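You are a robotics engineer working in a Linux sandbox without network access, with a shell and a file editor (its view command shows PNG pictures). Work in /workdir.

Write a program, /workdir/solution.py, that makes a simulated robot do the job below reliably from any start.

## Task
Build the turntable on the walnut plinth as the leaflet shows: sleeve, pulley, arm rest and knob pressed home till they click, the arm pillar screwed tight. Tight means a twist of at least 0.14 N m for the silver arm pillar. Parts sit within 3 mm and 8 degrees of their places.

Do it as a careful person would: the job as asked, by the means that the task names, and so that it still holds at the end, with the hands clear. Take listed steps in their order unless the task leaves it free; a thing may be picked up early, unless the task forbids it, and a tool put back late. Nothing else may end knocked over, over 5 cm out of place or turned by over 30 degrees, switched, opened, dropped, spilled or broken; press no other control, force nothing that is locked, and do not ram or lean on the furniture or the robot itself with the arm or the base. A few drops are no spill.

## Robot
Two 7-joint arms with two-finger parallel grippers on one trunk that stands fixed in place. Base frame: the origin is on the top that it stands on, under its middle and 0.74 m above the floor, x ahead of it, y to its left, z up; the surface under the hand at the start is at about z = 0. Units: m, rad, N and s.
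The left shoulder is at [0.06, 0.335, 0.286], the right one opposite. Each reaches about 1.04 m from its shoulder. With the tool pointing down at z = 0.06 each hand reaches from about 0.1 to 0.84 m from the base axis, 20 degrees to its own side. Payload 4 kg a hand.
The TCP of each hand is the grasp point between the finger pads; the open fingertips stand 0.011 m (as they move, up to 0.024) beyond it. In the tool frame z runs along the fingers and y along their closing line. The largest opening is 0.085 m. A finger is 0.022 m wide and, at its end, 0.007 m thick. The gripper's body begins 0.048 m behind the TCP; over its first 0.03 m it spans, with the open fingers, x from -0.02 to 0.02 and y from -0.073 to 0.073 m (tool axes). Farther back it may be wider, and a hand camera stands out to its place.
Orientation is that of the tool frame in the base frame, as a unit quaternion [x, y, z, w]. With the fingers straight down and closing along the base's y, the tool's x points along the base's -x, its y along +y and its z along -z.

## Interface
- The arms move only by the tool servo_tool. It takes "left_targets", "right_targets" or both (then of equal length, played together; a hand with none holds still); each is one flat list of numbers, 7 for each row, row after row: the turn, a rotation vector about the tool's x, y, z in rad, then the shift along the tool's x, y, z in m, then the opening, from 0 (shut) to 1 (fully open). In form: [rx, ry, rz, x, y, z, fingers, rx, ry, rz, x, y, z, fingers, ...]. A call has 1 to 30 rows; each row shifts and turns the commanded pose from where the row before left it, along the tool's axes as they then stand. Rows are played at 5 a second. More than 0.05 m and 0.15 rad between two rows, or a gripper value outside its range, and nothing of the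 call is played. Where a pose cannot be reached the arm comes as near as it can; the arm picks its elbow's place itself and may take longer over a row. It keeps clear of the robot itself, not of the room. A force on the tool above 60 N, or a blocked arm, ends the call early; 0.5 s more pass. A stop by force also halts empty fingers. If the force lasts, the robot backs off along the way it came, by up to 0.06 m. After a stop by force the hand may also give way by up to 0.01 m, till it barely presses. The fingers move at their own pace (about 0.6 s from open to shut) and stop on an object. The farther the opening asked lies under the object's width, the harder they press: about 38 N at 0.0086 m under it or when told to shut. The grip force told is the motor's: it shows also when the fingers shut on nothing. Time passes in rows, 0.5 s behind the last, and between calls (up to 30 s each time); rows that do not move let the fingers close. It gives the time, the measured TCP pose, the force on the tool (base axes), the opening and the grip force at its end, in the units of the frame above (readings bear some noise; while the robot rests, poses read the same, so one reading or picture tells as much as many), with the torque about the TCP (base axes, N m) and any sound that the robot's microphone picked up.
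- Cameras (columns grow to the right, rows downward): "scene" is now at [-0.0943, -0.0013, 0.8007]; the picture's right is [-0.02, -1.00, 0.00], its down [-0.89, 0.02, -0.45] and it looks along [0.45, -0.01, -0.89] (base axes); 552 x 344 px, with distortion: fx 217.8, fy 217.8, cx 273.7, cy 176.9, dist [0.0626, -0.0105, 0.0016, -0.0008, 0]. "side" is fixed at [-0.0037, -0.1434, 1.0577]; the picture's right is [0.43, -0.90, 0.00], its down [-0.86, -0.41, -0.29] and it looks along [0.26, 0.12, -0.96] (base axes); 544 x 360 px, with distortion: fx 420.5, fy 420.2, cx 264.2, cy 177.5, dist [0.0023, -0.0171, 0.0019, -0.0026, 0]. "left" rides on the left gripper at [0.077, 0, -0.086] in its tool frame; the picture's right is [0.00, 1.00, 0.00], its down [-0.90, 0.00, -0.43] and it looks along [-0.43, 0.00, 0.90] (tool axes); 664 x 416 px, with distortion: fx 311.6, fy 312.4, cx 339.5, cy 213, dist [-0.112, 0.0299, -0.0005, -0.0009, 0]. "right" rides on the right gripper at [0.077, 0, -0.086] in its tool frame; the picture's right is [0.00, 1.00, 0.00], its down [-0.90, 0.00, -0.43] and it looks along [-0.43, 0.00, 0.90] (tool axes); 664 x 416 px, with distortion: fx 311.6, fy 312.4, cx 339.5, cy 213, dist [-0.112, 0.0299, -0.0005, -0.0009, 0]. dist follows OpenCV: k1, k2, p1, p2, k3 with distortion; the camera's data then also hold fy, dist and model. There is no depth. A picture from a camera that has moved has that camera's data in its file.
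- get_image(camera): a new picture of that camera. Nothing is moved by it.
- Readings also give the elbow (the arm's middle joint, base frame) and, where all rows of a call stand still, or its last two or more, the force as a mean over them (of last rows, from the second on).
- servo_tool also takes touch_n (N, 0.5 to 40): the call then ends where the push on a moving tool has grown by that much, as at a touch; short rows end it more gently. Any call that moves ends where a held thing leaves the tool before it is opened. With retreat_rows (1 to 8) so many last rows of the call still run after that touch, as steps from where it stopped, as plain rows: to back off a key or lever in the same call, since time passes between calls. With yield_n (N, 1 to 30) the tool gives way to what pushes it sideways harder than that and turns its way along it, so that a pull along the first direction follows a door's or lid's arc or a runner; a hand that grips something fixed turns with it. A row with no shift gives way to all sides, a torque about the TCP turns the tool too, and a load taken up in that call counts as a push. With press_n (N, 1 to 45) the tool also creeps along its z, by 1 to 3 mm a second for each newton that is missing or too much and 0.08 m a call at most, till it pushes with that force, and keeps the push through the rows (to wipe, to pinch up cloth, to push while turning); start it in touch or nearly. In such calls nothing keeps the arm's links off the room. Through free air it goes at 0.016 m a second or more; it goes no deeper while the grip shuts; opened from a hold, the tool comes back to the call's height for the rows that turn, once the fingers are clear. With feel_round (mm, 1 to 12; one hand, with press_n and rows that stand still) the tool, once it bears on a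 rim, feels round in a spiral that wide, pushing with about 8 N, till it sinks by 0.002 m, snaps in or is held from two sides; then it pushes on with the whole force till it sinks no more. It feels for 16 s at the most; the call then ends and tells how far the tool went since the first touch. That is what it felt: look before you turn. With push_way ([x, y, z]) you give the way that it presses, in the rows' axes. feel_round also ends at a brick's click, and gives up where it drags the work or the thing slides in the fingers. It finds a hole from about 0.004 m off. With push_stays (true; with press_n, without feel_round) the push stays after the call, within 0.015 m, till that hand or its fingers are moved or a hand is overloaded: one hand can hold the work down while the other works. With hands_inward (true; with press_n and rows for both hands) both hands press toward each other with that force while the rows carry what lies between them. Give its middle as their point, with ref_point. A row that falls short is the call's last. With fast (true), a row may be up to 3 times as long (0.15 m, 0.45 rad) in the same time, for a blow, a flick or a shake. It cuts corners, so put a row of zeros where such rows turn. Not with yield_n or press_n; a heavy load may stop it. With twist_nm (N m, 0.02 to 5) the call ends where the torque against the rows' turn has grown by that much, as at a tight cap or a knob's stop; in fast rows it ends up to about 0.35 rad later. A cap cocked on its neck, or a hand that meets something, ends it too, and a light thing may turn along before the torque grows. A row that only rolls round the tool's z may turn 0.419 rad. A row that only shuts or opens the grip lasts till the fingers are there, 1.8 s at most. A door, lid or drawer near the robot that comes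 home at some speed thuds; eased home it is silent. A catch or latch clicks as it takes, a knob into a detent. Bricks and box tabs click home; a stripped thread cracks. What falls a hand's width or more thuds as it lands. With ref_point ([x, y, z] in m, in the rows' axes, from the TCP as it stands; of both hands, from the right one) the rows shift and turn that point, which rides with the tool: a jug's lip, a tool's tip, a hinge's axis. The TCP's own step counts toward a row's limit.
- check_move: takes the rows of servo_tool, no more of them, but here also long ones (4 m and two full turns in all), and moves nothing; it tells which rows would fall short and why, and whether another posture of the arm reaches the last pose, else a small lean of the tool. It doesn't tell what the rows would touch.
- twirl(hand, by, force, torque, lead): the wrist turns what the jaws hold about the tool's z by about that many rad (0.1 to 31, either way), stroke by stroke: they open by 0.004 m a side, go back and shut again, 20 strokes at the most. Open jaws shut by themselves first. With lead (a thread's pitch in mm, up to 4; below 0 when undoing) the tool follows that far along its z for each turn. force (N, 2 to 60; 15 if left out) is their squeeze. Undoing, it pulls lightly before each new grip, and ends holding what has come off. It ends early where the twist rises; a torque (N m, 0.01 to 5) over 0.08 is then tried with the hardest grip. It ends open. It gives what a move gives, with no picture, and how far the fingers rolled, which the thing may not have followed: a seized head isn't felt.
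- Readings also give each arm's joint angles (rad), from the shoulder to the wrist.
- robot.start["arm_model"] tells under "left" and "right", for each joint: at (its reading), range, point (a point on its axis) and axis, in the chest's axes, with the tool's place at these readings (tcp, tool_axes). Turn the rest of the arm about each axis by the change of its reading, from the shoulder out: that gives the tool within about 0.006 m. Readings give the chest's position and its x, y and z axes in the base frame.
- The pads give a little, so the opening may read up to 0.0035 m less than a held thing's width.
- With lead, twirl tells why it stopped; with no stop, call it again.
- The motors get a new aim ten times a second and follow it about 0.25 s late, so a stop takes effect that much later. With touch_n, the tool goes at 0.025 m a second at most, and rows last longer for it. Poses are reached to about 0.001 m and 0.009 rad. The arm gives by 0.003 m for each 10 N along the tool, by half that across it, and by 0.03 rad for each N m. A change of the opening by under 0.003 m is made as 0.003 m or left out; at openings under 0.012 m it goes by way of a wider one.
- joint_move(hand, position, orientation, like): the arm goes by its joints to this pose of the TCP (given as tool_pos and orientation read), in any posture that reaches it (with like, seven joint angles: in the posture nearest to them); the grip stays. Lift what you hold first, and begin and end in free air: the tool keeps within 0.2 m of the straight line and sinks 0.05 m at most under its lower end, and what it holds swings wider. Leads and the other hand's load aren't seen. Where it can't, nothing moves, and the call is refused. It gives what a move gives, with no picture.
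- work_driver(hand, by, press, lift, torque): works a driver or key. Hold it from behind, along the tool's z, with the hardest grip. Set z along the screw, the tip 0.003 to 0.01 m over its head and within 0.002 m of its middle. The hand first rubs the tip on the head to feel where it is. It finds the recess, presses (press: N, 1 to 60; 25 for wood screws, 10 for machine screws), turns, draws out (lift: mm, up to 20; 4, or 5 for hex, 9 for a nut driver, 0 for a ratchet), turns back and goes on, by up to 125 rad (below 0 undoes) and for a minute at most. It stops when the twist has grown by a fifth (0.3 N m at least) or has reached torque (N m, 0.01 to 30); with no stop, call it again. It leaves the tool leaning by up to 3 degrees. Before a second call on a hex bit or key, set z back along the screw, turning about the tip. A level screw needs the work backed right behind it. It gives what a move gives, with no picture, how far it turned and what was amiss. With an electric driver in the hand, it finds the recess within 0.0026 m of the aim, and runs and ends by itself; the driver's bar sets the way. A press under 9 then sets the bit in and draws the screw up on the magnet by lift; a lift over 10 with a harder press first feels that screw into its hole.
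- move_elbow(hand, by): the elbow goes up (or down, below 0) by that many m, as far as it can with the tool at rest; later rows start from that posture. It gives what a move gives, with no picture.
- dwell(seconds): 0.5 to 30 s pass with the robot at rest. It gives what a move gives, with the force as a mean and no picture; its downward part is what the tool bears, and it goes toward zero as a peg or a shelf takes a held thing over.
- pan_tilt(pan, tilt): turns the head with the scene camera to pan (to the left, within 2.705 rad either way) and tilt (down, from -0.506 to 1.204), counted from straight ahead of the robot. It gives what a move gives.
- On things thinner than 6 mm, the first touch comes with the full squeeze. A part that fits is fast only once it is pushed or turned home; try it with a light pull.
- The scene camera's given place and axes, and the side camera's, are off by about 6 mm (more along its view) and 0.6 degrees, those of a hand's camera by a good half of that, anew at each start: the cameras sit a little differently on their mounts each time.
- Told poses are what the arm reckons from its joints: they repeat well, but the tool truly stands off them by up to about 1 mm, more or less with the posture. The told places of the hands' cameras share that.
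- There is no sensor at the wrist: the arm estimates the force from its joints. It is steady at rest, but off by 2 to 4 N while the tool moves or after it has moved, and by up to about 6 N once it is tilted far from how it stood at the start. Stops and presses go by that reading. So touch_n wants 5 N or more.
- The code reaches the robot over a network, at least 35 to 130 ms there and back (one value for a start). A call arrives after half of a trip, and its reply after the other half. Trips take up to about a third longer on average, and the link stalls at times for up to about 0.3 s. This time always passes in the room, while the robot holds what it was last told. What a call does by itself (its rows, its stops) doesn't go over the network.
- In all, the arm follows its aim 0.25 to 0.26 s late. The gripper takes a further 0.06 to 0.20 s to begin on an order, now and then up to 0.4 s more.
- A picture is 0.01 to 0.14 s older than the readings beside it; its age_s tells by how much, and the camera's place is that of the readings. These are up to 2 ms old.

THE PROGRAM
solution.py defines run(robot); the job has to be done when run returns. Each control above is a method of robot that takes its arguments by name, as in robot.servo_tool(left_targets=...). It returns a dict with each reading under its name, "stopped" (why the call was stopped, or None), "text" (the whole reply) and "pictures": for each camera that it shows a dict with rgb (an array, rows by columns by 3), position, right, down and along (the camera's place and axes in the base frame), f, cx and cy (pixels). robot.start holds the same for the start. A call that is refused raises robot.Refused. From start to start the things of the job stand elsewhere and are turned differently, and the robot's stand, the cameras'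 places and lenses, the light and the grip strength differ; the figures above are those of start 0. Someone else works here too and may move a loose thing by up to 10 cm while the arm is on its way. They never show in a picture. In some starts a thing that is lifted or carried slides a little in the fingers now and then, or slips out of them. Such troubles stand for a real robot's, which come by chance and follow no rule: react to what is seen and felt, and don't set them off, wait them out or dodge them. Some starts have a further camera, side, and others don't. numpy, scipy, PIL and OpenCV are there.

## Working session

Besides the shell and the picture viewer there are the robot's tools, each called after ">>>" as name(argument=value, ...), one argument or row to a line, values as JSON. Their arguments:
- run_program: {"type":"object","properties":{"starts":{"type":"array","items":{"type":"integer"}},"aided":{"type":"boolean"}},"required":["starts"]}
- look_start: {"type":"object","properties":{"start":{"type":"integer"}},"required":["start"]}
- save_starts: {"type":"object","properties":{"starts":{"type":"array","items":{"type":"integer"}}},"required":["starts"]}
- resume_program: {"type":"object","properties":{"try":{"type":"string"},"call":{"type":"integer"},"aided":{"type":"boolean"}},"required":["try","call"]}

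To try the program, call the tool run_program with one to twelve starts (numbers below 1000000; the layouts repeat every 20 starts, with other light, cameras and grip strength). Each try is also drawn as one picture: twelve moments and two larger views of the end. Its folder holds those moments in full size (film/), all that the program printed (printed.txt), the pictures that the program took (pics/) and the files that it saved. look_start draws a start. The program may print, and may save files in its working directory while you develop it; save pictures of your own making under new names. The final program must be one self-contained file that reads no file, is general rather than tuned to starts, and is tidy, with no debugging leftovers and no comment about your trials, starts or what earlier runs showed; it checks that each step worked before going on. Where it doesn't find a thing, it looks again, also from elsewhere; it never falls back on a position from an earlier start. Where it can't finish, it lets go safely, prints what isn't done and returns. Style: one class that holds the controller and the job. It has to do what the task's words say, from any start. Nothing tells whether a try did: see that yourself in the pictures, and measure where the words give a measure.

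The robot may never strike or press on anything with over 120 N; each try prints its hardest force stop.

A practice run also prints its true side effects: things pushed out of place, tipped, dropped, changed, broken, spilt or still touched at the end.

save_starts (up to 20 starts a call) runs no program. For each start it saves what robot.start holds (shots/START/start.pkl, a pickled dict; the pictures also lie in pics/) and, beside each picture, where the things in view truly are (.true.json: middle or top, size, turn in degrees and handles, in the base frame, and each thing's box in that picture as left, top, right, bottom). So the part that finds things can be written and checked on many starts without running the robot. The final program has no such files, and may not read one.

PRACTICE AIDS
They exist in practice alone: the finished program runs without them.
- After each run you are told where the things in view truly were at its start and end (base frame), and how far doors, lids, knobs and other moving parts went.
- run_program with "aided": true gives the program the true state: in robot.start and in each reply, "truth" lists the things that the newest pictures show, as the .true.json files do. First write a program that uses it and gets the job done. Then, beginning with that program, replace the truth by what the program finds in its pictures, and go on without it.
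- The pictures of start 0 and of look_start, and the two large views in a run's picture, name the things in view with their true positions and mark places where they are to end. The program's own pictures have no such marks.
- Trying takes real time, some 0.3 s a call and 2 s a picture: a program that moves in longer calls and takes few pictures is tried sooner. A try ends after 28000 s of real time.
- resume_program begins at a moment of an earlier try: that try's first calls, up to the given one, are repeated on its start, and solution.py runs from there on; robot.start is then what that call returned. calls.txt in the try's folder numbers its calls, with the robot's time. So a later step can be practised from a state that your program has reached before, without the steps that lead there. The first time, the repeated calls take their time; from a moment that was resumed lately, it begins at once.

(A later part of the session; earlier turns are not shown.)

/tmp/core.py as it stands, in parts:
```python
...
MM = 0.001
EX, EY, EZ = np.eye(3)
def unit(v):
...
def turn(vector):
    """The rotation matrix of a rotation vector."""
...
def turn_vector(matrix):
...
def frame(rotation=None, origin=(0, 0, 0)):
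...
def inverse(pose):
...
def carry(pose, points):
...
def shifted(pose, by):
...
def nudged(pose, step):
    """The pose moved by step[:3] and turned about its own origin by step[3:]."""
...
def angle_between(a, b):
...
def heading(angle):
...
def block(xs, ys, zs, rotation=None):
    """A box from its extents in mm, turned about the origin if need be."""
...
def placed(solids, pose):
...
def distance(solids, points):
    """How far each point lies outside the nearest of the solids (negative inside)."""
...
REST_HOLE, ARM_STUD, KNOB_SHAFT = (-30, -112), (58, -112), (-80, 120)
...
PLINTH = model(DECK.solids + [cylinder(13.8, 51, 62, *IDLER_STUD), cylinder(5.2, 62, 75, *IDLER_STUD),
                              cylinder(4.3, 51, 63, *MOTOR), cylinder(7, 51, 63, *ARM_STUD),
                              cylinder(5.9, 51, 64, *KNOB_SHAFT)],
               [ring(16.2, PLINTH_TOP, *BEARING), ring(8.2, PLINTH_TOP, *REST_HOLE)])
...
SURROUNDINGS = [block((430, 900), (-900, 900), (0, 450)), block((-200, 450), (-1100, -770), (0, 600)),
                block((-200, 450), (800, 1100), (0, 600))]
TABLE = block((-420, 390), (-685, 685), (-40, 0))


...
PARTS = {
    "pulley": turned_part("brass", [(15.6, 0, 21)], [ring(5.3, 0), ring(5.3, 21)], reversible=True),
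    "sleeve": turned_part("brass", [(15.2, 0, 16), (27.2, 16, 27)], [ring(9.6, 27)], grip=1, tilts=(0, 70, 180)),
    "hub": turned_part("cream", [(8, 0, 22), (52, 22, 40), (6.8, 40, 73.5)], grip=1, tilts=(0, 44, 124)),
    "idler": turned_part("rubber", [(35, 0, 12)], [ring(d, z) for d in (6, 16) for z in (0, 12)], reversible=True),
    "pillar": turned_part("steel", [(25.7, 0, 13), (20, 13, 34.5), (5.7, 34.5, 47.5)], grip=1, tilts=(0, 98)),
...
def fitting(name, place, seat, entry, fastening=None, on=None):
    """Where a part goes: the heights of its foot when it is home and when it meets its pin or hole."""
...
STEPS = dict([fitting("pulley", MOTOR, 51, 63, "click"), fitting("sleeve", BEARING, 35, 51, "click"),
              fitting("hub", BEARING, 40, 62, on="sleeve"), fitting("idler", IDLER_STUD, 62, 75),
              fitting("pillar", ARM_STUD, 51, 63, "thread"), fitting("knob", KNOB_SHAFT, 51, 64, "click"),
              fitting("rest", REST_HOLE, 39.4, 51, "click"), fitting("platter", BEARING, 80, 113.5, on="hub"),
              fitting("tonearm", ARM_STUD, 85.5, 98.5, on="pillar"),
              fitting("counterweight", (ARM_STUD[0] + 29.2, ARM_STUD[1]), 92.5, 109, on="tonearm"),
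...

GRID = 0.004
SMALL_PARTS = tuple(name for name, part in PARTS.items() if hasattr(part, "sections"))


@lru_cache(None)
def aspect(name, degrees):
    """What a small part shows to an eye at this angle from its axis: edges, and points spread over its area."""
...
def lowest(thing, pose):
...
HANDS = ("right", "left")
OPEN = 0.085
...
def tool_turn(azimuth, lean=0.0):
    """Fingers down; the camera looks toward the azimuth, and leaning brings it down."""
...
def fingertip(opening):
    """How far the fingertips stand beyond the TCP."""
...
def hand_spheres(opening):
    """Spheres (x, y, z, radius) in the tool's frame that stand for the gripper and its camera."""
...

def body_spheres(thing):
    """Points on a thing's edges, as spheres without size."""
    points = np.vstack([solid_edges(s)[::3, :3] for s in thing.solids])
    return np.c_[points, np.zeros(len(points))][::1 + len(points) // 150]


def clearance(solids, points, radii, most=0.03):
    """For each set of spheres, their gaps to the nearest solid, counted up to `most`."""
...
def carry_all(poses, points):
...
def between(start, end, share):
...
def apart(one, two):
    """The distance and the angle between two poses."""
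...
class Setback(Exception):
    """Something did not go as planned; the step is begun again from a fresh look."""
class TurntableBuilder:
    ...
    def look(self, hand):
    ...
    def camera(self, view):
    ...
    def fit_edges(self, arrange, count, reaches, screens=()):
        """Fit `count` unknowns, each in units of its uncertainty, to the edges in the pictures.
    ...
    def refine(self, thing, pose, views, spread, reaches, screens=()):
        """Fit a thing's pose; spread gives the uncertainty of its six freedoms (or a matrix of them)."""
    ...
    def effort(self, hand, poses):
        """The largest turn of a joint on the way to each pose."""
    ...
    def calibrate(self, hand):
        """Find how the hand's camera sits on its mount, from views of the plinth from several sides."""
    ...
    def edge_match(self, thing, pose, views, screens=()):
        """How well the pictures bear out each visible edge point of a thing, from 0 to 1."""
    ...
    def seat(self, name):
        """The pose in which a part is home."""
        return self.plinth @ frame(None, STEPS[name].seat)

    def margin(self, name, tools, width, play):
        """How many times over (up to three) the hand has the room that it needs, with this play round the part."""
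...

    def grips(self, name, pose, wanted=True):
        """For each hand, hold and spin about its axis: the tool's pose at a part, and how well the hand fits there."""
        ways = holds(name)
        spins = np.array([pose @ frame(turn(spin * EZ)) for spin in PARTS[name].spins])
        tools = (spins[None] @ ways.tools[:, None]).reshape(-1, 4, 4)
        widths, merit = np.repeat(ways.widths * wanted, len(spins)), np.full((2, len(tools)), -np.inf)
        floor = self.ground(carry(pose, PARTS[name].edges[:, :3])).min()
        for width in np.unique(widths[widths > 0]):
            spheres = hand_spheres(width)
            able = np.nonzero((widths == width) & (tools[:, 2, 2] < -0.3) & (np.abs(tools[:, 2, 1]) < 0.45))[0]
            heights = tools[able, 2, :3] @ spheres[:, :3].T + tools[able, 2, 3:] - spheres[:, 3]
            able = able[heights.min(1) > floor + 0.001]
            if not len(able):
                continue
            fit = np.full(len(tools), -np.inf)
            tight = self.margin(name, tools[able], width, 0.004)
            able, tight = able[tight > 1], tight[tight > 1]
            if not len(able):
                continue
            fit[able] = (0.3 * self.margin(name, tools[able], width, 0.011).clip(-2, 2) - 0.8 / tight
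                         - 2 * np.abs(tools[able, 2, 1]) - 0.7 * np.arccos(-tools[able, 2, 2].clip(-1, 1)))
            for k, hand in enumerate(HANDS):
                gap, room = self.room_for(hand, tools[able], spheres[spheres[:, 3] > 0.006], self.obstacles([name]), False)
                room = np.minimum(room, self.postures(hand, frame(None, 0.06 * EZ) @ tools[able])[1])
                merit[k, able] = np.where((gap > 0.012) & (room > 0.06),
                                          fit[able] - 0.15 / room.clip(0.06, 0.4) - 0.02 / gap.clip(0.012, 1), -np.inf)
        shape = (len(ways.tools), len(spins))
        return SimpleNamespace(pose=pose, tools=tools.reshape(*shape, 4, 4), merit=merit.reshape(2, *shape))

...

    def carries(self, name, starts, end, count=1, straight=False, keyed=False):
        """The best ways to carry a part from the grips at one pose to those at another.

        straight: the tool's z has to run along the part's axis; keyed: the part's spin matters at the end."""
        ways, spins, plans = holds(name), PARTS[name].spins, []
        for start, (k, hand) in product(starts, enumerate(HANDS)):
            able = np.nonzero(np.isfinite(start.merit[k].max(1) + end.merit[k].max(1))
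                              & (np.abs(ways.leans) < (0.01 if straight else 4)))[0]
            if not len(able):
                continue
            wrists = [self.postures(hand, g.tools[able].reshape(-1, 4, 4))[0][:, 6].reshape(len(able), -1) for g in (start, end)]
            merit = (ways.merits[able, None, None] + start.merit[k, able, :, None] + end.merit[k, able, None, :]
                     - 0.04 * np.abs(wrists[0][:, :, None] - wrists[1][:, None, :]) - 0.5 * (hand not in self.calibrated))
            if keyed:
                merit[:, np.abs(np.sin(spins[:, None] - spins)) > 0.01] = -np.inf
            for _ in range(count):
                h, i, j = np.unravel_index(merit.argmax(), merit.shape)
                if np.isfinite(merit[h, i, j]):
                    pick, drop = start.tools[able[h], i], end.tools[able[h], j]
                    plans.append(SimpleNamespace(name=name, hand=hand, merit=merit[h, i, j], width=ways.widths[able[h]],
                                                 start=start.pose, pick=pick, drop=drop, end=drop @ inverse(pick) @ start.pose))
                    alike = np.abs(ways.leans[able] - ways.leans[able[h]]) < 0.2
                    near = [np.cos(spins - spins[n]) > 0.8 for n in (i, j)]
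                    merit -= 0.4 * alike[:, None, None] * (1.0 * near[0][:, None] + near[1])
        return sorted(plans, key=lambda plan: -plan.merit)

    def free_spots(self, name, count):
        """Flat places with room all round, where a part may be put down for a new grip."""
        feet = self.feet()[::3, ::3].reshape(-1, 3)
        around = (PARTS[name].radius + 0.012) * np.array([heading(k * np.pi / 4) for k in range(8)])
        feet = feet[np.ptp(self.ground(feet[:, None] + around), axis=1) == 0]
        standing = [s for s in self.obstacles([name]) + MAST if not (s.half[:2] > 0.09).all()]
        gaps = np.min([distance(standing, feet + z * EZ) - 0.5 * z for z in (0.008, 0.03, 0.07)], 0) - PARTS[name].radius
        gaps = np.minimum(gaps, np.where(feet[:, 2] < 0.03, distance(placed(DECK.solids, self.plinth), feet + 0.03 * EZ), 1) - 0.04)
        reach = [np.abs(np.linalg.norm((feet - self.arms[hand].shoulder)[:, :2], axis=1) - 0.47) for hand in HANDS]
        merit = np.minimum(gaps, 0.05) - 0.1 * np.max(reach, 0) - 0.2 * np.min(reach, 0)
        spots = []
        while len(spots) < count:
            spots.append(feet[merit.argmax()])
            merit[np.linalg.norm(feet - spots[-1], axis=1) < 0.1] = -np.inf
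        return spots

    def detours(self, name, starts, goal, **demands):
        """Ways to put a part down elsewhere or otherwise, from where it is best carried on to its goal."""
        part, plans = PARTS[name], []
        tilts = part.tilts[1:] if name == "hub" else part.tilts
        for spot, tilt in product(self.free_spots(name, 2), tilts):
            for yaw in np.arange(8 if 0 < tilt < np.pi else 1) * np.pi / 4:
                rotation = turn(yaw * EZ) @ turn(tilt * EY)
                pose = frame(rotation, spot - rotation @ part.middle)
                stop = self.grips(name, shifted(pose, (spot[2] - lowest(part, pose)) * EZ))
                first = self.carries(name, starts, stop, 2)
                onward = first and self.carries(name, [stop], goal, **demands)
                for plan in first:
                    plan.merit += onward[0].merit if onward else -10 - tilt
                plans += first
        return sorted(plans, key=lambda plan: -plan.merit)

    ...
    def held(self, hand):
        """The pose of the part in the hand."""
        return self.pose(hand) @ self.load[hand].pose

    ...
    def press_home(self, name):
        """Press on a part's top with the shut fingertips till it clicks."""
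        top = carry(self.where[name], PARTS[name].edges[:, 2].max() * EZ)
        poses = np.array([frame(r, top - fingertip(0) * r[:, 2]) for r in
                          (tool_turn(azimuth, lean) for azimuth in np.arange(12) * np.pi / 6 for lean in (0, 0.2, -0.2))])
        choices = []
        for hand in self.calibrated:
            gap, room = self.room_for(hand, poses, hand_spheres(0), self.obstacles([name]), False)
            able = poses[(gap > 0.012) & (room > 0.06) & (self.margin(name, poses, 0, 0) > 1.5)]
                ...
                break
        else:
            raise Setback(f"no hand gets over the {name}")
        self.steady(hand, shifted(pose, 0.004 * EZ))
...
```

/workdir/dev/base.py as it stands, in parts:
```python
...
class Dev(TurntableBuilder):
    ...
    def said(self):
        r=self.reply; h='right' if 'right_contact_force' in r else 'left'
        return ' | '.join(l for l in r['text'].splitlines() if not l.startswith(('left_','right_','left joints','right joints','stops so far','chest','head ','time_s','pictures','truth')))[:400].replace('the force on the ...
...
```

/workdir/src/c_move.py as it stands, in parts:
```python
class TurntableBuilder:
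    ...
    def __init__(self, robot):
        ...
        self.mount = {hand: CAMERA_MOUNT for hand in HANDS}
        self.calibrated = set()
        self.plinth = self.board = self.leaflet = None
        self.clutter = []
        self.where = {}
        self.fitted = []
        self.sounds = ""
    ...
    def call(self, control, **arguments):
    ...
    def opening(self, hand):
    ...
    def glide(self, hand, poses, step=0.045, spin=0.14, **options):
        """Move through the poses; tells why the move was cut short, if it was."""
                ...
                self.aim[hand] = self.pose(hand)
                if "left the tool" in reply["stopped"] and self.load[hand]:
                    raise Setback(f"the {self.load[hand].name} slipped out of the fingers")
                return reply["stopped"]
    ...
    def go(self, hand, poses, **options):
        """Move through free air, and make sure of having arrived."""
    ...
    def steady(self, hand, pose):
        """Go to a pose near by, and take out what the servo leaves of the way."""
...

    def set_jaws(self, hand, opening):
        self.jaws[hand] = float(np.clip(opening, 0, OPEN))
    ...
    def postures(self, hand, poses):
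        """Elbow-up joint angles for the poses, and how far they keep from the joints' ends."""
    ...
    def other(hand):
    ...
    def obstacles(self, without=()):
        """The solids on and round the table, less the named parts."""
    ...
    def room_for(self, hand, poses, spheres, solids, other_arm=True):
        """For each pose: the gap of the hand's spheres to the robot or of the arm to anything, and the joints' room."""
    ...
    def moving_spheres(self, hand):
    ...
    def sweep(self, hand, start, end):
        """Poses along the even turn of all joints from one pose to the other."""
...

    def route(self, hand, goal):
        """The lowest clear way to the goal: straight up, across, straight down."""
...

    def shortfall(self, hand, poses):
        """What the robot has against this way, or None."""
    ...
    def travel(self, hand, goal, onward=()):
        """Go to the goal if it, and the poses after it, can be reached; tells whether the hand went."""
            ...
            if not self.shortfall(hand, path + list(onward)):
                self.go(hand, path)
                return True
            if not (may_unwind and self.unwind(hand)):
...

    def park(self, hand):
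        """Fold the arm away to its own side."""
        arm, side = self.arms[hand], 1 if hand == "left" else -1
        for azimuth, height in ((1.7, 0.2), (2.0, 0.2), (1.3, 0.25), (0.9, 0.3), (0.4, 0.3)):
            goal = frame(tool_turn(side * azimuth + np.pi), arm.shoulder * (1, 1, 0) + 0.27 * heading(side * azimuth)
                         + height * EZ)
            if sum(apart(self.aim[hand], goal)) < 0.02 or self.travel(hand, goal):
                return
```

```bash
cd /workdir
python3 - <<'E'
s=open('/workdir/src/b_models.py').read()
a=s.index('@lru_cache(None)\ndef holds'); b=s.index('def body_spheres')
s=s[:a]+'''def hold_set(found, spins):
    """Holds (the tool's pose in the part's frame, width, lean, merit), each to be tried at these spins."""
    return SimpleNamespace(**dict(zip(("tools", "widths", "leans", "merits"), map(np.array, zip(*found)))), spins=spins)


def tips_at(point, azimuth, lean, width):
    """The tool's pose with the middle between its fingertips at a point."""
    rotation = tool_turn(azimuth, lean)
    return frame(rotation, point - fingertip(width) * rotation[:, 2])


@lru_cache(None)
def holds(name):
    """The ways to take a part."""
    part = PARTS[name]
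    width, low, high = np.array(part.grip) * MM
    middle, half = (low + high) / 2, (high - low) / 2
    if name == "platter":
        ways = product((0, np.pi), np.radians([0, 10, -10]), (0.0065, 0.008), (0.001, 0.0025))
    elif name == "tonearm":
        ways = product((0, np.pi), np.radians([0, 15, -15]), (0,), (0.004, 0.008))
    else:
        leans = np.radians([0, 15, 30, 38, 45, 52, 60, 70, 80, 90])
        ways = [(0, lean, ahead * np.sign(lean), middle + z * np.sign(np.cos(lean)))
                for lean in np.unique(np.r_[leans, -leans, np.pi - leans, leans[1:] - np.pi].round(6))
                for ahead in ((0,) if abs(np.sin(lean)) < 0.3 else (-0.002, 0.001, 0.0035, 0.0055))
                for z in np.arange(-half - 0.002, half - 0.003, max(0.002, half / 3))]
    found, spheres = [], hand_spheres(width + 0.002)
    for azimuth, lean, ahead, z in ways:
        tool = tips_at(np.array([ahead, 0, z]), azimuth, lean, width)
        across, _, along = carry(inverse(tool), np.linspace(low, high, 41)[:, None] * EZ).T
        inset = np.minimum(0.011 - np.abs(across), fingertip(width) - along)
        contact = 2 * half * np.mean((inset > 0.001) & (along > fingertip(width) - 0.035))
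        gap = (distance(part.solids, carry(tool, spheres[:, :3])) - spheres[:, 3]).min()
        if contact > 0.0045 and inset.max() > 0.0025 and gap > 0.0004:
            found.append((tool, width, lean, -0.008 / min(contact, 0.014) - 0.005 / min(inset.max(), 0.008)))
    if name in ("pulley", "knob"):
        for side, aside, ahead in product((1, -1), (0, 0.005, -0.005), (0.003, 0.0055)):
            tool = frame(np.c_[side * EY, side * EZ, EX], (ahead - fingertip(2 * half), aside, middle))
            found.append((tool, 2 * half, np.pi / 2, -2.4))
    return hold_set(found, part.spins)


def top_holds(height, width, spins):
    """Poses from above with the fingertips at a height on a part's axis: to press on it, or to take a fork."""
    return hold_set([(tips_at(height * EZ, azimuth, lean, width), width, lean, -2 * abs(lean))
                     for azimuth, lean in product((0, np.pi), (0, 0.2, -0.2))], spins)


'''+s[b:]
s=s.replace('''fitting("pillar", ARM_STUD, 51, 63, "thread")''','''fitting("pillar", ARM_STUD, 51, 63, "thread")''')
s=s.replace('''GRID = 0.004
''','''THREAD_PITCH, THREAD_LENGTH, PILLAR_TWIST = 1.25, 0.005, 0.2

GRID = 0.004
''')
s=s.replace("TABLE = block((-420, 390), (-685, 685), (-40, 0))\n","")
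s=s.replace('''block((-200, 450), (800, 1100), (0, 600))]''','''block((-200, 450), (800, 1100), (0, 600)), block((-90, 160), (430, 685), (0, 110))]''')
open('/workdir/src/b_models.py','w').write(s)

s=open('/workdir/src/c_move.py').read()
a=s.index('    def route'); b=s.index('    def shortfall')
s=s[:a]+'''    def drawn_in(self, hand, pose, farthest, share=1.0):
        """The pose brought toward the arm's base, till its wrist is no farther from the shoulder than that."""
        wrist = pose[:3, 3] - self.arms[hand].hand * pose[:3, 2] - self.arms[hand].shoulder
        allowed = np.sqrt(max(farthest ** 2 - wrist[2] ** 2, 0.27 ** 2))
        return shifted(pose, -share * unit(wrist * (1, 1, 0)) * max(0, np.hypot(*wrist[:2]) - allowed))

    def route(self, hand, goal):
        """The lowest clear way to the goal: up, across and down."""
        start = self.aim[hand]
        spheres, solids = self.moving_spheres(hand), self.obstacles()
        for height, draw_in in [(h, 0) for h in (0, 0.09, 0.12, 0.16, 0.2, 0.26, 0.33)] + [(0.2, 1), (0.33, 1)]:
            path = self.sweep(hand, *(self.drawn_in(hand, shifted(pose, EZ * (height - pose[2, 3])), 0.72)
                                      if height > pose[2, 3] else pose for pose in (start, goal)))
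            path = [self.drawn_in(hand, pose, 0, draw_in * min(1, 3 * min(k, len(path) - 1 - k) / len(path)))
                    for k, pose in enumerate(path)]
            poses = np.array([start, goal] + path + [between(start, path[0], 0.5), between(goal, path[-1], 0.5)])
            gap = self.room_for(hand, poses, spheres, solids)[0]
            gaps = clearance(solids, carry_all(poses, spheres[:, :3]), spheres[:, 3]).min(1)
            if (gaps[2:-2].min() > min(0.02, gaps[:2].max() - 0.002) and gaps[-2:].min() > min(0.005, gaps[:2].min()) - 0.002
                    and gap[2:].min() > min(0.02, gap[:2].min() - 0.002)):
                return [pose for pose in path if min(sum(apart(pose, start)), sum(apart(pose, goal))) > 1e-4] + [goal]
        return None

'''+s[b:]
a=s.index('    def park'); 
s=s[:a]+'''    def park(self, hand):
        """Fold the arm away to its own side."""
        arm, side = self.arms[hand], 1 if hand == "left" else -1
        for azimuth, height in ((1.7, 0.2), (2.0, 0.2), (1.3, 0.25), (0.9, 0.3), (0.4, 0.3)):
            goal = frame(tool_turn(side * azimuth + np.pi), arm.shoulder * (1, 1, 0) + 0.27 * heading(side * azimuth)
                         + height * EZ)
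            if hand in self.parked or self.travel(hand, goal):
                self.parked.add(hand)
                return
'''
s=s.replace('''                self.go(hand, path)
                return True''','''                self.parked.discard(hand)
                self.go(hand, path)
                return True''')
s=s.replace('''        self.calibrated = set()
''','''        self.calibrated, self.parked = set(), set()
''')
s=s.replace('''    def set_jaws(self''','''    def shift(self, hand, by, **options):
        """Move the aim by so much, whether or not the tool follows; tells why the move was cut short."""
        return self.glide(hand, [shifted(self.aim[hand], by)], **options)

    def lower(self, hand, by, force):
        """Move straight down that far, or till the push has grown by the force; tells whether it touched."""
        return bool(self.shift(hand, -by * EZ, step=0.003, touch_n=force))

    def set_jaws(self''')
s=s.replace('''        self.where = {}
''','''        self.where, self.last_seen = {}, {}
''')
s=s.replace('''                if "left the tool" in reply["stopped"] and self.load[hand]:
                    raise Setback(f"the {self.load[hand].name} slipped out of the fingers")''','''                if "left the tool" in reply["stopped"] and self.load[hand]:
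                    raise Setback(f"the {self.load[hand].name} slipped out of the fingers")''')
open('/workdir/src/c_move.py','w').write(s)

s=open('/workdir/src/f_plan.py').read()
s=s.replace('''        return self.plinth @ frame(None, STEPS[name].seat)
''','''        if name == "counterweight" and "tonearm" in self.fitted:
            return self.where["tonearm"] @ frame(None, STEPS[name].seat - STEPS["tonearm"].seat)
        return self.plinth @ frame(None, STEPS[name].seat)
''')
s=s.replace("def grips(self, name, pose, wanted=True):","def grips(self, name, pose, ways=None):").replace('''        ways = holds(name)
        spins = np.array([pose @ frame(turn(spin * EZ)) for spin in PARTS[name].spins])''','''        ways = ways or holds(name)
        spins = np.array([pose @ frame(turn(spin * EZ)) for spin in ways.spins])''').replace("ways.widths * wanted","ways.widths").replace("np.unique(widths[widths > 0])","np.unique(widths)")
s=s.replace("return SimpleNamespace(pose=pose, tools=","return SimpleNamespace(ways=ways, pose=pose, tools=")
a=s.index('    def carries'); b=s.index('    def free_spots')
s=s[:a]+'''    def carries(self, starts, end, count=1, straight=False):
        """The best ways to carry a part from the grips at one pose to those at another.

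        straight: the tool's z has to run along the part's axis."""
        ways, plans = end.ways, []
        for start, (k, hand) in product(starts, enumerate(HANDS)):
            able = np.nonzero(np.isfinite(start.merit[k].max(1) + end.merit[k].max(1))
                              & (np.abs(ways.leans) < (0.01 if straight else 4)))[0]
            if not len(able):
                continue
            wrists = [self.postures(hand, g.tools[able].reshape(-1, 4, 4))[0][:, 6].reshape(len(able), -1) for g in (start, end)]
            merit = (ways.merits[able, None, None] + start.merit[k, able, :, None] + end.merit[k, able, None, :]
                     - 0.04 * np.abs(wrists[0][:, :, None] - wrists[1][:, None, :])
                     - 0.4 * (hand in self.parked) - 0.4 * (hand not in self.calibrated))
            for _ in range(count):
                h, i, j = np.unravel_index(merit.argmax(), merit.shape)
                if np.isfinite(merit[h, i, j]):
                    pick, drop = start.tools[able[h], i], end.tools[able[h], j]
                    plans.append(SimpleNamespace(hand=hand, merit=merit[h, i, j], width=ways.widths[able[h]], start=start.pose,
                                                 pick=pick, drop=drop, end=drop @ inverse(pick) @ start.pose))
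                    alike = np.abs(ways.leans[able] - ways.leans[able[h]]) < 0.2
                    near = [np.cos(ways.spins - ways.spins[n]) > 0.8 for n in (i, j)]
                    merit -= 0.4 * alike[:, None, None] * (1.0 * near[0][:, None] + near[1])
                    merit[h, i, j] = -np.inf
        return sorted(plans, key=lambda plan: -plan.merit)

'''+s[b:]
a=s.index('    def detours')
s=s[:a]+'''    def stops(self, name, count):
        """Poses in which a part may be put down: for each free spot, each way that it rests and each heading."""
        part = PARTS[name]
        for spot, tilt in product(self.free_spots(name, count), part.tilts[1:] if name == "hub" else part.tilts):
            for yaw in np.arange(8 if 0 < tilt < np.pi or part.keyed else 1) * np.pi / 4:
                rotation = turn(yaw * EZ) @ turn(tilt * EY)
                pose = frame(rotation, spot - rotation @ part.middle)
                yield shifted(pose, (spot[2] - lowest(part, pose)) * EZ)

    def detours(self, name, starts, goal, straight):
        """Ways to put a part down elsewhere or otherwise, from where it is best carried on to its goal."""
        plans = []
        for pose in self.stops(name, 2):
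            stop = self.grips(name, pose)
            first = self.carries(starts, stop, 2)
            onward = first and self.carries([stop], goal, straight=straight)
            for plan in first:
                plan.merit += onward[0].merit if onward else -10 - angle_between(pose[:3, 2], EZ)
            plans += first
        return sorted(plans, key=lambda plan: -plan.merit)

    def drops(self, hand, ends):
        """The tool's poses that bring the held part, as it sits in the fingers, to one of the ends; the best first."""
        load, options = self.load[hand], []
        ways = hold_set([(inverse(load.pose), load.width, 0, 0)], PARTS[load.name].spins)
        for end in ends:
            grips = self.grips(load.name, end, ways)
            merit = grips.merit[HANDS.index(hand), 0] - 0.1 * self.effort(hand, grips.tools[0])
            options += [option for option in zip(merit, grips.tools[0]) if np.isfinite(option[0])]
        return [tool for _, tool in sorted(options, key=lambda option: -option[0])]
'''
open('/workdir/src/f_plan.py','w').write(s)
E
cat > src/g_hands.py <<'E'

    # ------------------------------------------------------------ taking and putting down

    def held(self, hand):
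        """The pose of the part in the hand."""
        return self.pose(hand) @ self.load[hand].pose

    def holding(self, hand):
        return self.load[hand] is not None and abs(self.opening(hand) - self.load[hand].width + 0.001) < 0.004

    def ready(self, hand):
        """Get the other arm out of this one's way, and this one's camera measured."""
        self.park(self.other(hand))
        if hand not in self.calibrated:
            self.set_jaws(hand, OPEN)
            self.calibrate(hand)

    def play(self, name, tool, width):
        """How much wider than a part the jaws may stand here."""
        return next((p for p in (0.016, 0.011, 0.007) if self.margin(name, tool[None], width, p)[0] > 1.3), 0.004)

    def reach_for(self, name, plans):
        """Bring a hand over the part by the first of the plans that the arm can follow."""
        for plan in plans[:6]:
            self.ready(plan.hand)
            self.jaws[plan.hand] = plan.width and plan.width + self.play(name, plan.pick, plan.width)
            if self.travel(plan.hand, shifted(plan.pick, 0.045 * EZ), [plan.pick]):
                return plan
        return None

    def grip(self, name, plan):
        """Go down round the part under the hand and shut the jaws on it."""
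        hand, part = plan.hand, PARTS[name]
        view, screens = self.look(hand), self.screens([name])
        spread = np.diag([0.002, 0.002, 0.0002, 0, 0, 0.01 * part.keyed])
        pose = self.refine(part, plan.start, [view], spread, (5, 3, 2, 2), screens)[0]
        if apart(pose, plan.start)[0] > 0.004 or not self.is_there(name, pose, [view], screens):
            self.forget(name)
            raise Setback(f"the {name} is no longer where it was")
        pick = pose @ inverse(plan.start) @ plan.pick
        self.steady(hand, shifted(pick, 0.024 * EZ))
        for force in (8, 11):
            left = self.pose(hand)[2, 3] - pick[2, 3]
            if left > 0.0004:
                self.shift(hand, -left * EZ, step=0.006, touch_n=force)
        if self.pose(hand)[2, 3] - pick[2, 3] > 0.0025:
            self.forget(name)
            raise Setback(f"the fingers met something above the {name}")
        self.set_jaws(hand, 0)
        self.load[hand] = SimpleNamespace(name=name, width=plan.width, pose=inverse(self.pose(hand)) @ pose)
        self.forget(name)
        if not self.holding(hand):
            raise Setback(f"the jaws did not get the {name}")

    def rise(self, hand, by):
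        self.shift(hand, by * EZ, step=0.02)
        self.aim[hand] = self.pose(hand)

    def let_go(self, hand, rise=0.05):
        """Open the jaws round the part and draw them up."""
        load = self.load[hand]
        self.where[load.name], self.load[hand] = self.held(hand), None
        self.set_jaws(hand, load.width + max(0.006, min(0.011, self.play(load.name, self.pose(hand), load.width))))
        self.rise(hand, rise)

    def carry_to(self, hand, drops, height):
        """Bring the held part to that high over the first of the tool's poses that the arm gets to."""
        for drop in drops[:8]:
            if self.travel(hand, shifted(drop, height * EZ), [drop]):
                if not self.holding(hand):
                    raise Setback(f"the {self.load[hand].name} is gone from the fingers")
                return drop
        raise Setback(f"the {hand} hand finds no way with the {self.load[hand].name}")

    def put_down(self, hand, drops):
        """Set the held part down on a free spot."""
        name = self.load[hand].name
        drop = self.carry_to(hand, drops, 0.03)
        self.go(hand, [shifted(drop, 0.012 * EZ)])
        self.lower(hand, 0.016, 5)
        self.let_go(hand)
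        self.inspect(hand, name)

    # ------------------------------------------------------------ fitting

    def drift(self, view, screens=()):
        """How far the plinth and what is on it seem shifted from this posture, and the share of edges found."""
        things = [(PLINTH, self.plinth)] + [(PARTS[name], self.where[name]) for name in self.fitted]
        screens = [solid for thing, pose in things for solid in placed(thing.solids, pose)] + list(screens)
        spread = np.array([0.0012, 0.0012, 0.0005, 0, 0, 0.002])

        def moved(x):
            return nudged(self.plinth, x * spread) @ inverse(self.plinth)

        x, found = self.fit_edges(lambda x: [(view, inverse(moved(x)) @ self.camera(view), *thing) for thing in things],
                                  6, (5, 3, 2, 2), screens)
        return moved(x), found

    def study_load(self, hand, view):
        """Fit how the part sits in the fingers, in which it may have slid or tipped."""
        load = self.load[hand]
        part, pose = PARTS[load.name], view.tool @ load.pose
        x, y, z = view.tool[:3, :3].T
        pivot = carry(view.tool, (0, 0, fingertip(load.width) - 0.006))

        def freedoms(shifts, turns):
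            return np.block([[shifts, np.cross(turns.T, pose[:3, 3] - pivot).T], [np.zeros((3, 3)), turns]])

        firm = freedoms(np.c_[0.001 * x, 0.0005 * y, 0.0004 * z], np.c_[0.008 * x, 0.02 * y, 0.01 * z + 0.05 * part.keyed * pose[:3, 2]])
        loose = freedoms(np.c_[0.0015 * x, 0.0005 * y, 0.004 * unit(z - EZ)], np.c_[0.008 * x, 0.1 * y, 0.01 * z + 0.05 * part.keyed * pose[:3, 2]])
        fits = [self.refine(part, pose, [view], firm, (4, 3, 2, 2))[0]]
        fits += [self.refine(part, nudged(pose, loose @ (0, 0, slide, 0, tip, 0)), [view], loose, (5, 3, 2, 2))[0]
                 for slide, tip in product((0, 1, 2), (0, -1.5, 1.5))]
        matches = [self.edge_match(part, fit, [view]).mean() * (0.88 if k else 1) for k, fit in enumerate(fits)]
        load.pose = inverse(view.tool) @ fits[int(np.argmax(matches))]
        if max(matches) < 0.25:
            raise Setback(f"the {load.name} does not sit in the fingers as it should")

    def line_up(self, hand, drops):
        """Bring the held part over its pin or hole; tells the pose in which it will be home, as seen from here."""
        load = self.load[hand]
        part, step = PARTS[load.name], STEPS[load.name]
        for _ in range(3):
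            drop = self.carry_to(hand, drops, step.depth + 0.014 + 0.5 * min(load.width, 0.045))
            view = self.look(hand)
            self.study_load(hand, view)
            drift, found = self.drift(view, placed(part.solids, self.held(hand)))
            if found < 0.35:
                raise Setback("the plinth is not where it was", lost=True)
            home = drift @ self.seat(load.name)
            spin = (inverse(home) @ self.held(hand))[:3, :3]
            spin = np.arctan2(spin[1, 0] - spin[0, 1], spin[0, 0] + spin[1, 1])
            if len(part.spins) < 24:
                spin = part.spins[np.cos(part.spins - spin).argmax()]
            home = home @ frame(turn(spin * EZ))
            length, angle = apart(home @ inverse(load.pose), drop)
            if length < 0.005 and angle < 0.07:
                return home
            drops = self.drops(hand, [self.seat(load.name)])
        raise Setback(f"the {load.name} keeps shifting in the fingers")

    def insert(self, hand, home, short=0.0):
        """Lower the held part onto its pin or into its hole, till it bears or is that short of home."""
        name = self.load[hand].name
        depth = STEPS[name].depth

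        def left():
            return self.held(hand)[2, 3] - home[2, 3]

        self.steady(hand, shifted(home @ inverse(self.load[hand].pose), (depth + 0.004) * EZ))
        felt = False
        for force in (6, 8, 8, 10, 12):
            touched = self.lower(hand, left() - (short or -0.005), force)
            if left() < max(short + 0.001, 0.0022 + THREAD_LENGTH * (name == "pillar")):
                return
            if touched and left() > depth - 0.0015 and force > 6 and not felt:
                self.glide(hand, [self.aim[hand]] * 3, press_n=8, feel_round=4, push_way=(-self.aim[hand][2, :3]).tolist())
                felt = True
        if left() > depth / 2:
            raise Setback(f"the {name} does not go in")

    def touch_top(self, name):
        """Lay the shut fingertips on a part's top; tells the hand, and how far the part stands above its seat."""
        top = PARTS[name].edges[:, 2].max()
        grips = self.grips(name, self.seat(name), top_holds(top, 0, np.arange(12) * np.pi / 12))
        plan = self.reach_for(name, self.carries([grips], grips, 3))
        if not plan:
            raise Setback(f"no hand gets over the {name}")
        hand, drift = plan.hand, self.drift(self.look(plan.hand))[0]
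        pose = drift @ plan.pick
        self.steady(hand, shifted(pose, 0.012 * EZ))
        for force in (6, 8):
            touched = self.lower(hand, self.pose(hand)[2, 3] - pose[2, 3] + 0.007, force)
        if not touched:
            self.forget(name)
            raise Setback(f"the {name} is not on its place")
        return hand, self.pose(hand)[2, 3] - pose[2, 3] - 0.011 * abs(pose[2, 0])

    def clicked(self):
        return "snap" in self.sounds or "click" in self.sounds

    def press(self, hand, most):
        """Push straight down, harder and harder, till there is a click or the push is that hard."""
        total, force = np.zeros(3), np.zeros(3)
        rest = np.array(self.state[hand + "_contact_force"]) * (1, 1, 0)
        while not self.clicked() and force[2] < most - 2 and total[2] > -0.04:
            by = np.r_[np.clip(force[:2] / 5000, -0.001, 0.001), -np.clip((most - force[2]) / 3000, 0.001, 0.004)]
            if self.glide(hand, [shifted(self.aim[hand], by)] * 3):
                return
            total, force = total + by, np.array(self.state[hand + "_contact_force"]) - rest
        self.shift(hand, -total, step=0.006)
        self.aim[hand] = self.pose(hand)

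    def press_home(self, name):
        """Press a part that sits on its place till it clicks."""
        for _ in range(2):
            hand, proud = self.touch_top(name)
            if proud < 0.004:
                self.press(hand, 50)
            self.rise(hand, 0.05)
            if self.clicked():
                return
        raise Setback(f"the {name} does not click")

    def square_rest(self):
        """Take the arm rest by its fork and turn that to the line of the tonearm."""
        ways = top_holds(0.0535, 0.018, np.zeros(1))
        start, seat = self.where["rest"], self.seat("rest")
        seat = shifted(seat, (start[2, 3] - seat[2, 3]) * EZ)
        if start[:3, 0] @ seat[:3, 0] < 0:
            seat = seat @ frame(turn(np.pi * EZ))
        plan = self.reach_for("rest", self.carries([self.grips("rest", start, ways)], self.grips("rest", seat, ways), 3))
        if not plan:
            raise Setback("no hand gets at the arm rest's fork")
        hand = plan.hand
        self.grip("rest", plan)
        axis = frame(None, self.held(hand)[:3, 3])
        yaw = turn_vector(plan.drop[:3, :3] @ self.pose(hand)[:3, :3].T)[2]
        start = self.aim[hand]
        self.go(hand, [axis @ frame(turn(share * yaw * EZ)) @ inverse(axis) @ start for share in np.linspace(0.1, 1, 10)])
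        self.set_jaws(hand, plan.width + 0.006)
        self.set_jaws(hand, 0)
        self.press(hand, 20)
        self.let_go(hand)
        self.where["rest"] = seat

    def screw(self, hand):
        """Run the held pillar down its stud and tighten it."""
        self.where["pillar"], self.load[hand] = self.seat("pillar"), None
        for _ in range(5):
            reply = self.call("twirl", hand=hand, by=31, force=15, torque=PILLAR_TWIST, lead=THREAD_PITCH)
            self.aim[hand], self.jaws[hand] = self.pose(hand), self.opening(hand)
            tight = "torque asked" in (reply["stopped"] or "") and abs(reply["fingers rolled"]) < 0.3
            if tight:
                break
        self.rise(hand, 0.05)
        if not tight:
            raise Setback("the pillar does not come tight")
E
grep -n "fingers rolled" -r runs/018_start0/printed.txt | head -2; python3 - <<'E'
import pickle
from core import *
d=pickle.load(open('/workdir/runs/018_start0/dump.pkl','rb')); print(list(d['start'].keys()), d['start'].get('stopped'), d['start'].get('fingers rolled'))
E
```

```text
['stopped', 'text', 'time_s', 'left_tool_pos', 'left_orientation', 'left_contact_force', 'left_wrist_torque', 'left_grip_width', 'left_finger_force', 'left_joint angles', 'left_elbow', 'right_tool_pos', 'right_orientation', 'right_contact_force', 'right_wrist_torque', 'right_grip_width', 'right_finger_force', 'right_joint angles', 'right_elbow', 'chest position', 'chest axes', 'head pan, tilt', 'arm_model', "left joints allow a turn about the tool's z of", "right joints allow a turn about the tool's z of", 'taken', 'left_mean force', 'right_mean force', 'stopped in row 3 (left hand)', 'stopped in row 3 (right hand)', 'heard', 'stopped in row 4 (right hand)', 'stopped in row 7 (right hand)', 'stopped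 in row 9 (right hand)', 'stopped in row 5 (right hand)', 'the right tool went since the first touch', 'stopped in row 5 (left hand)', 'the left tool went since the first touch', 'fingers rolled', 'strokes'] None 0.035
```

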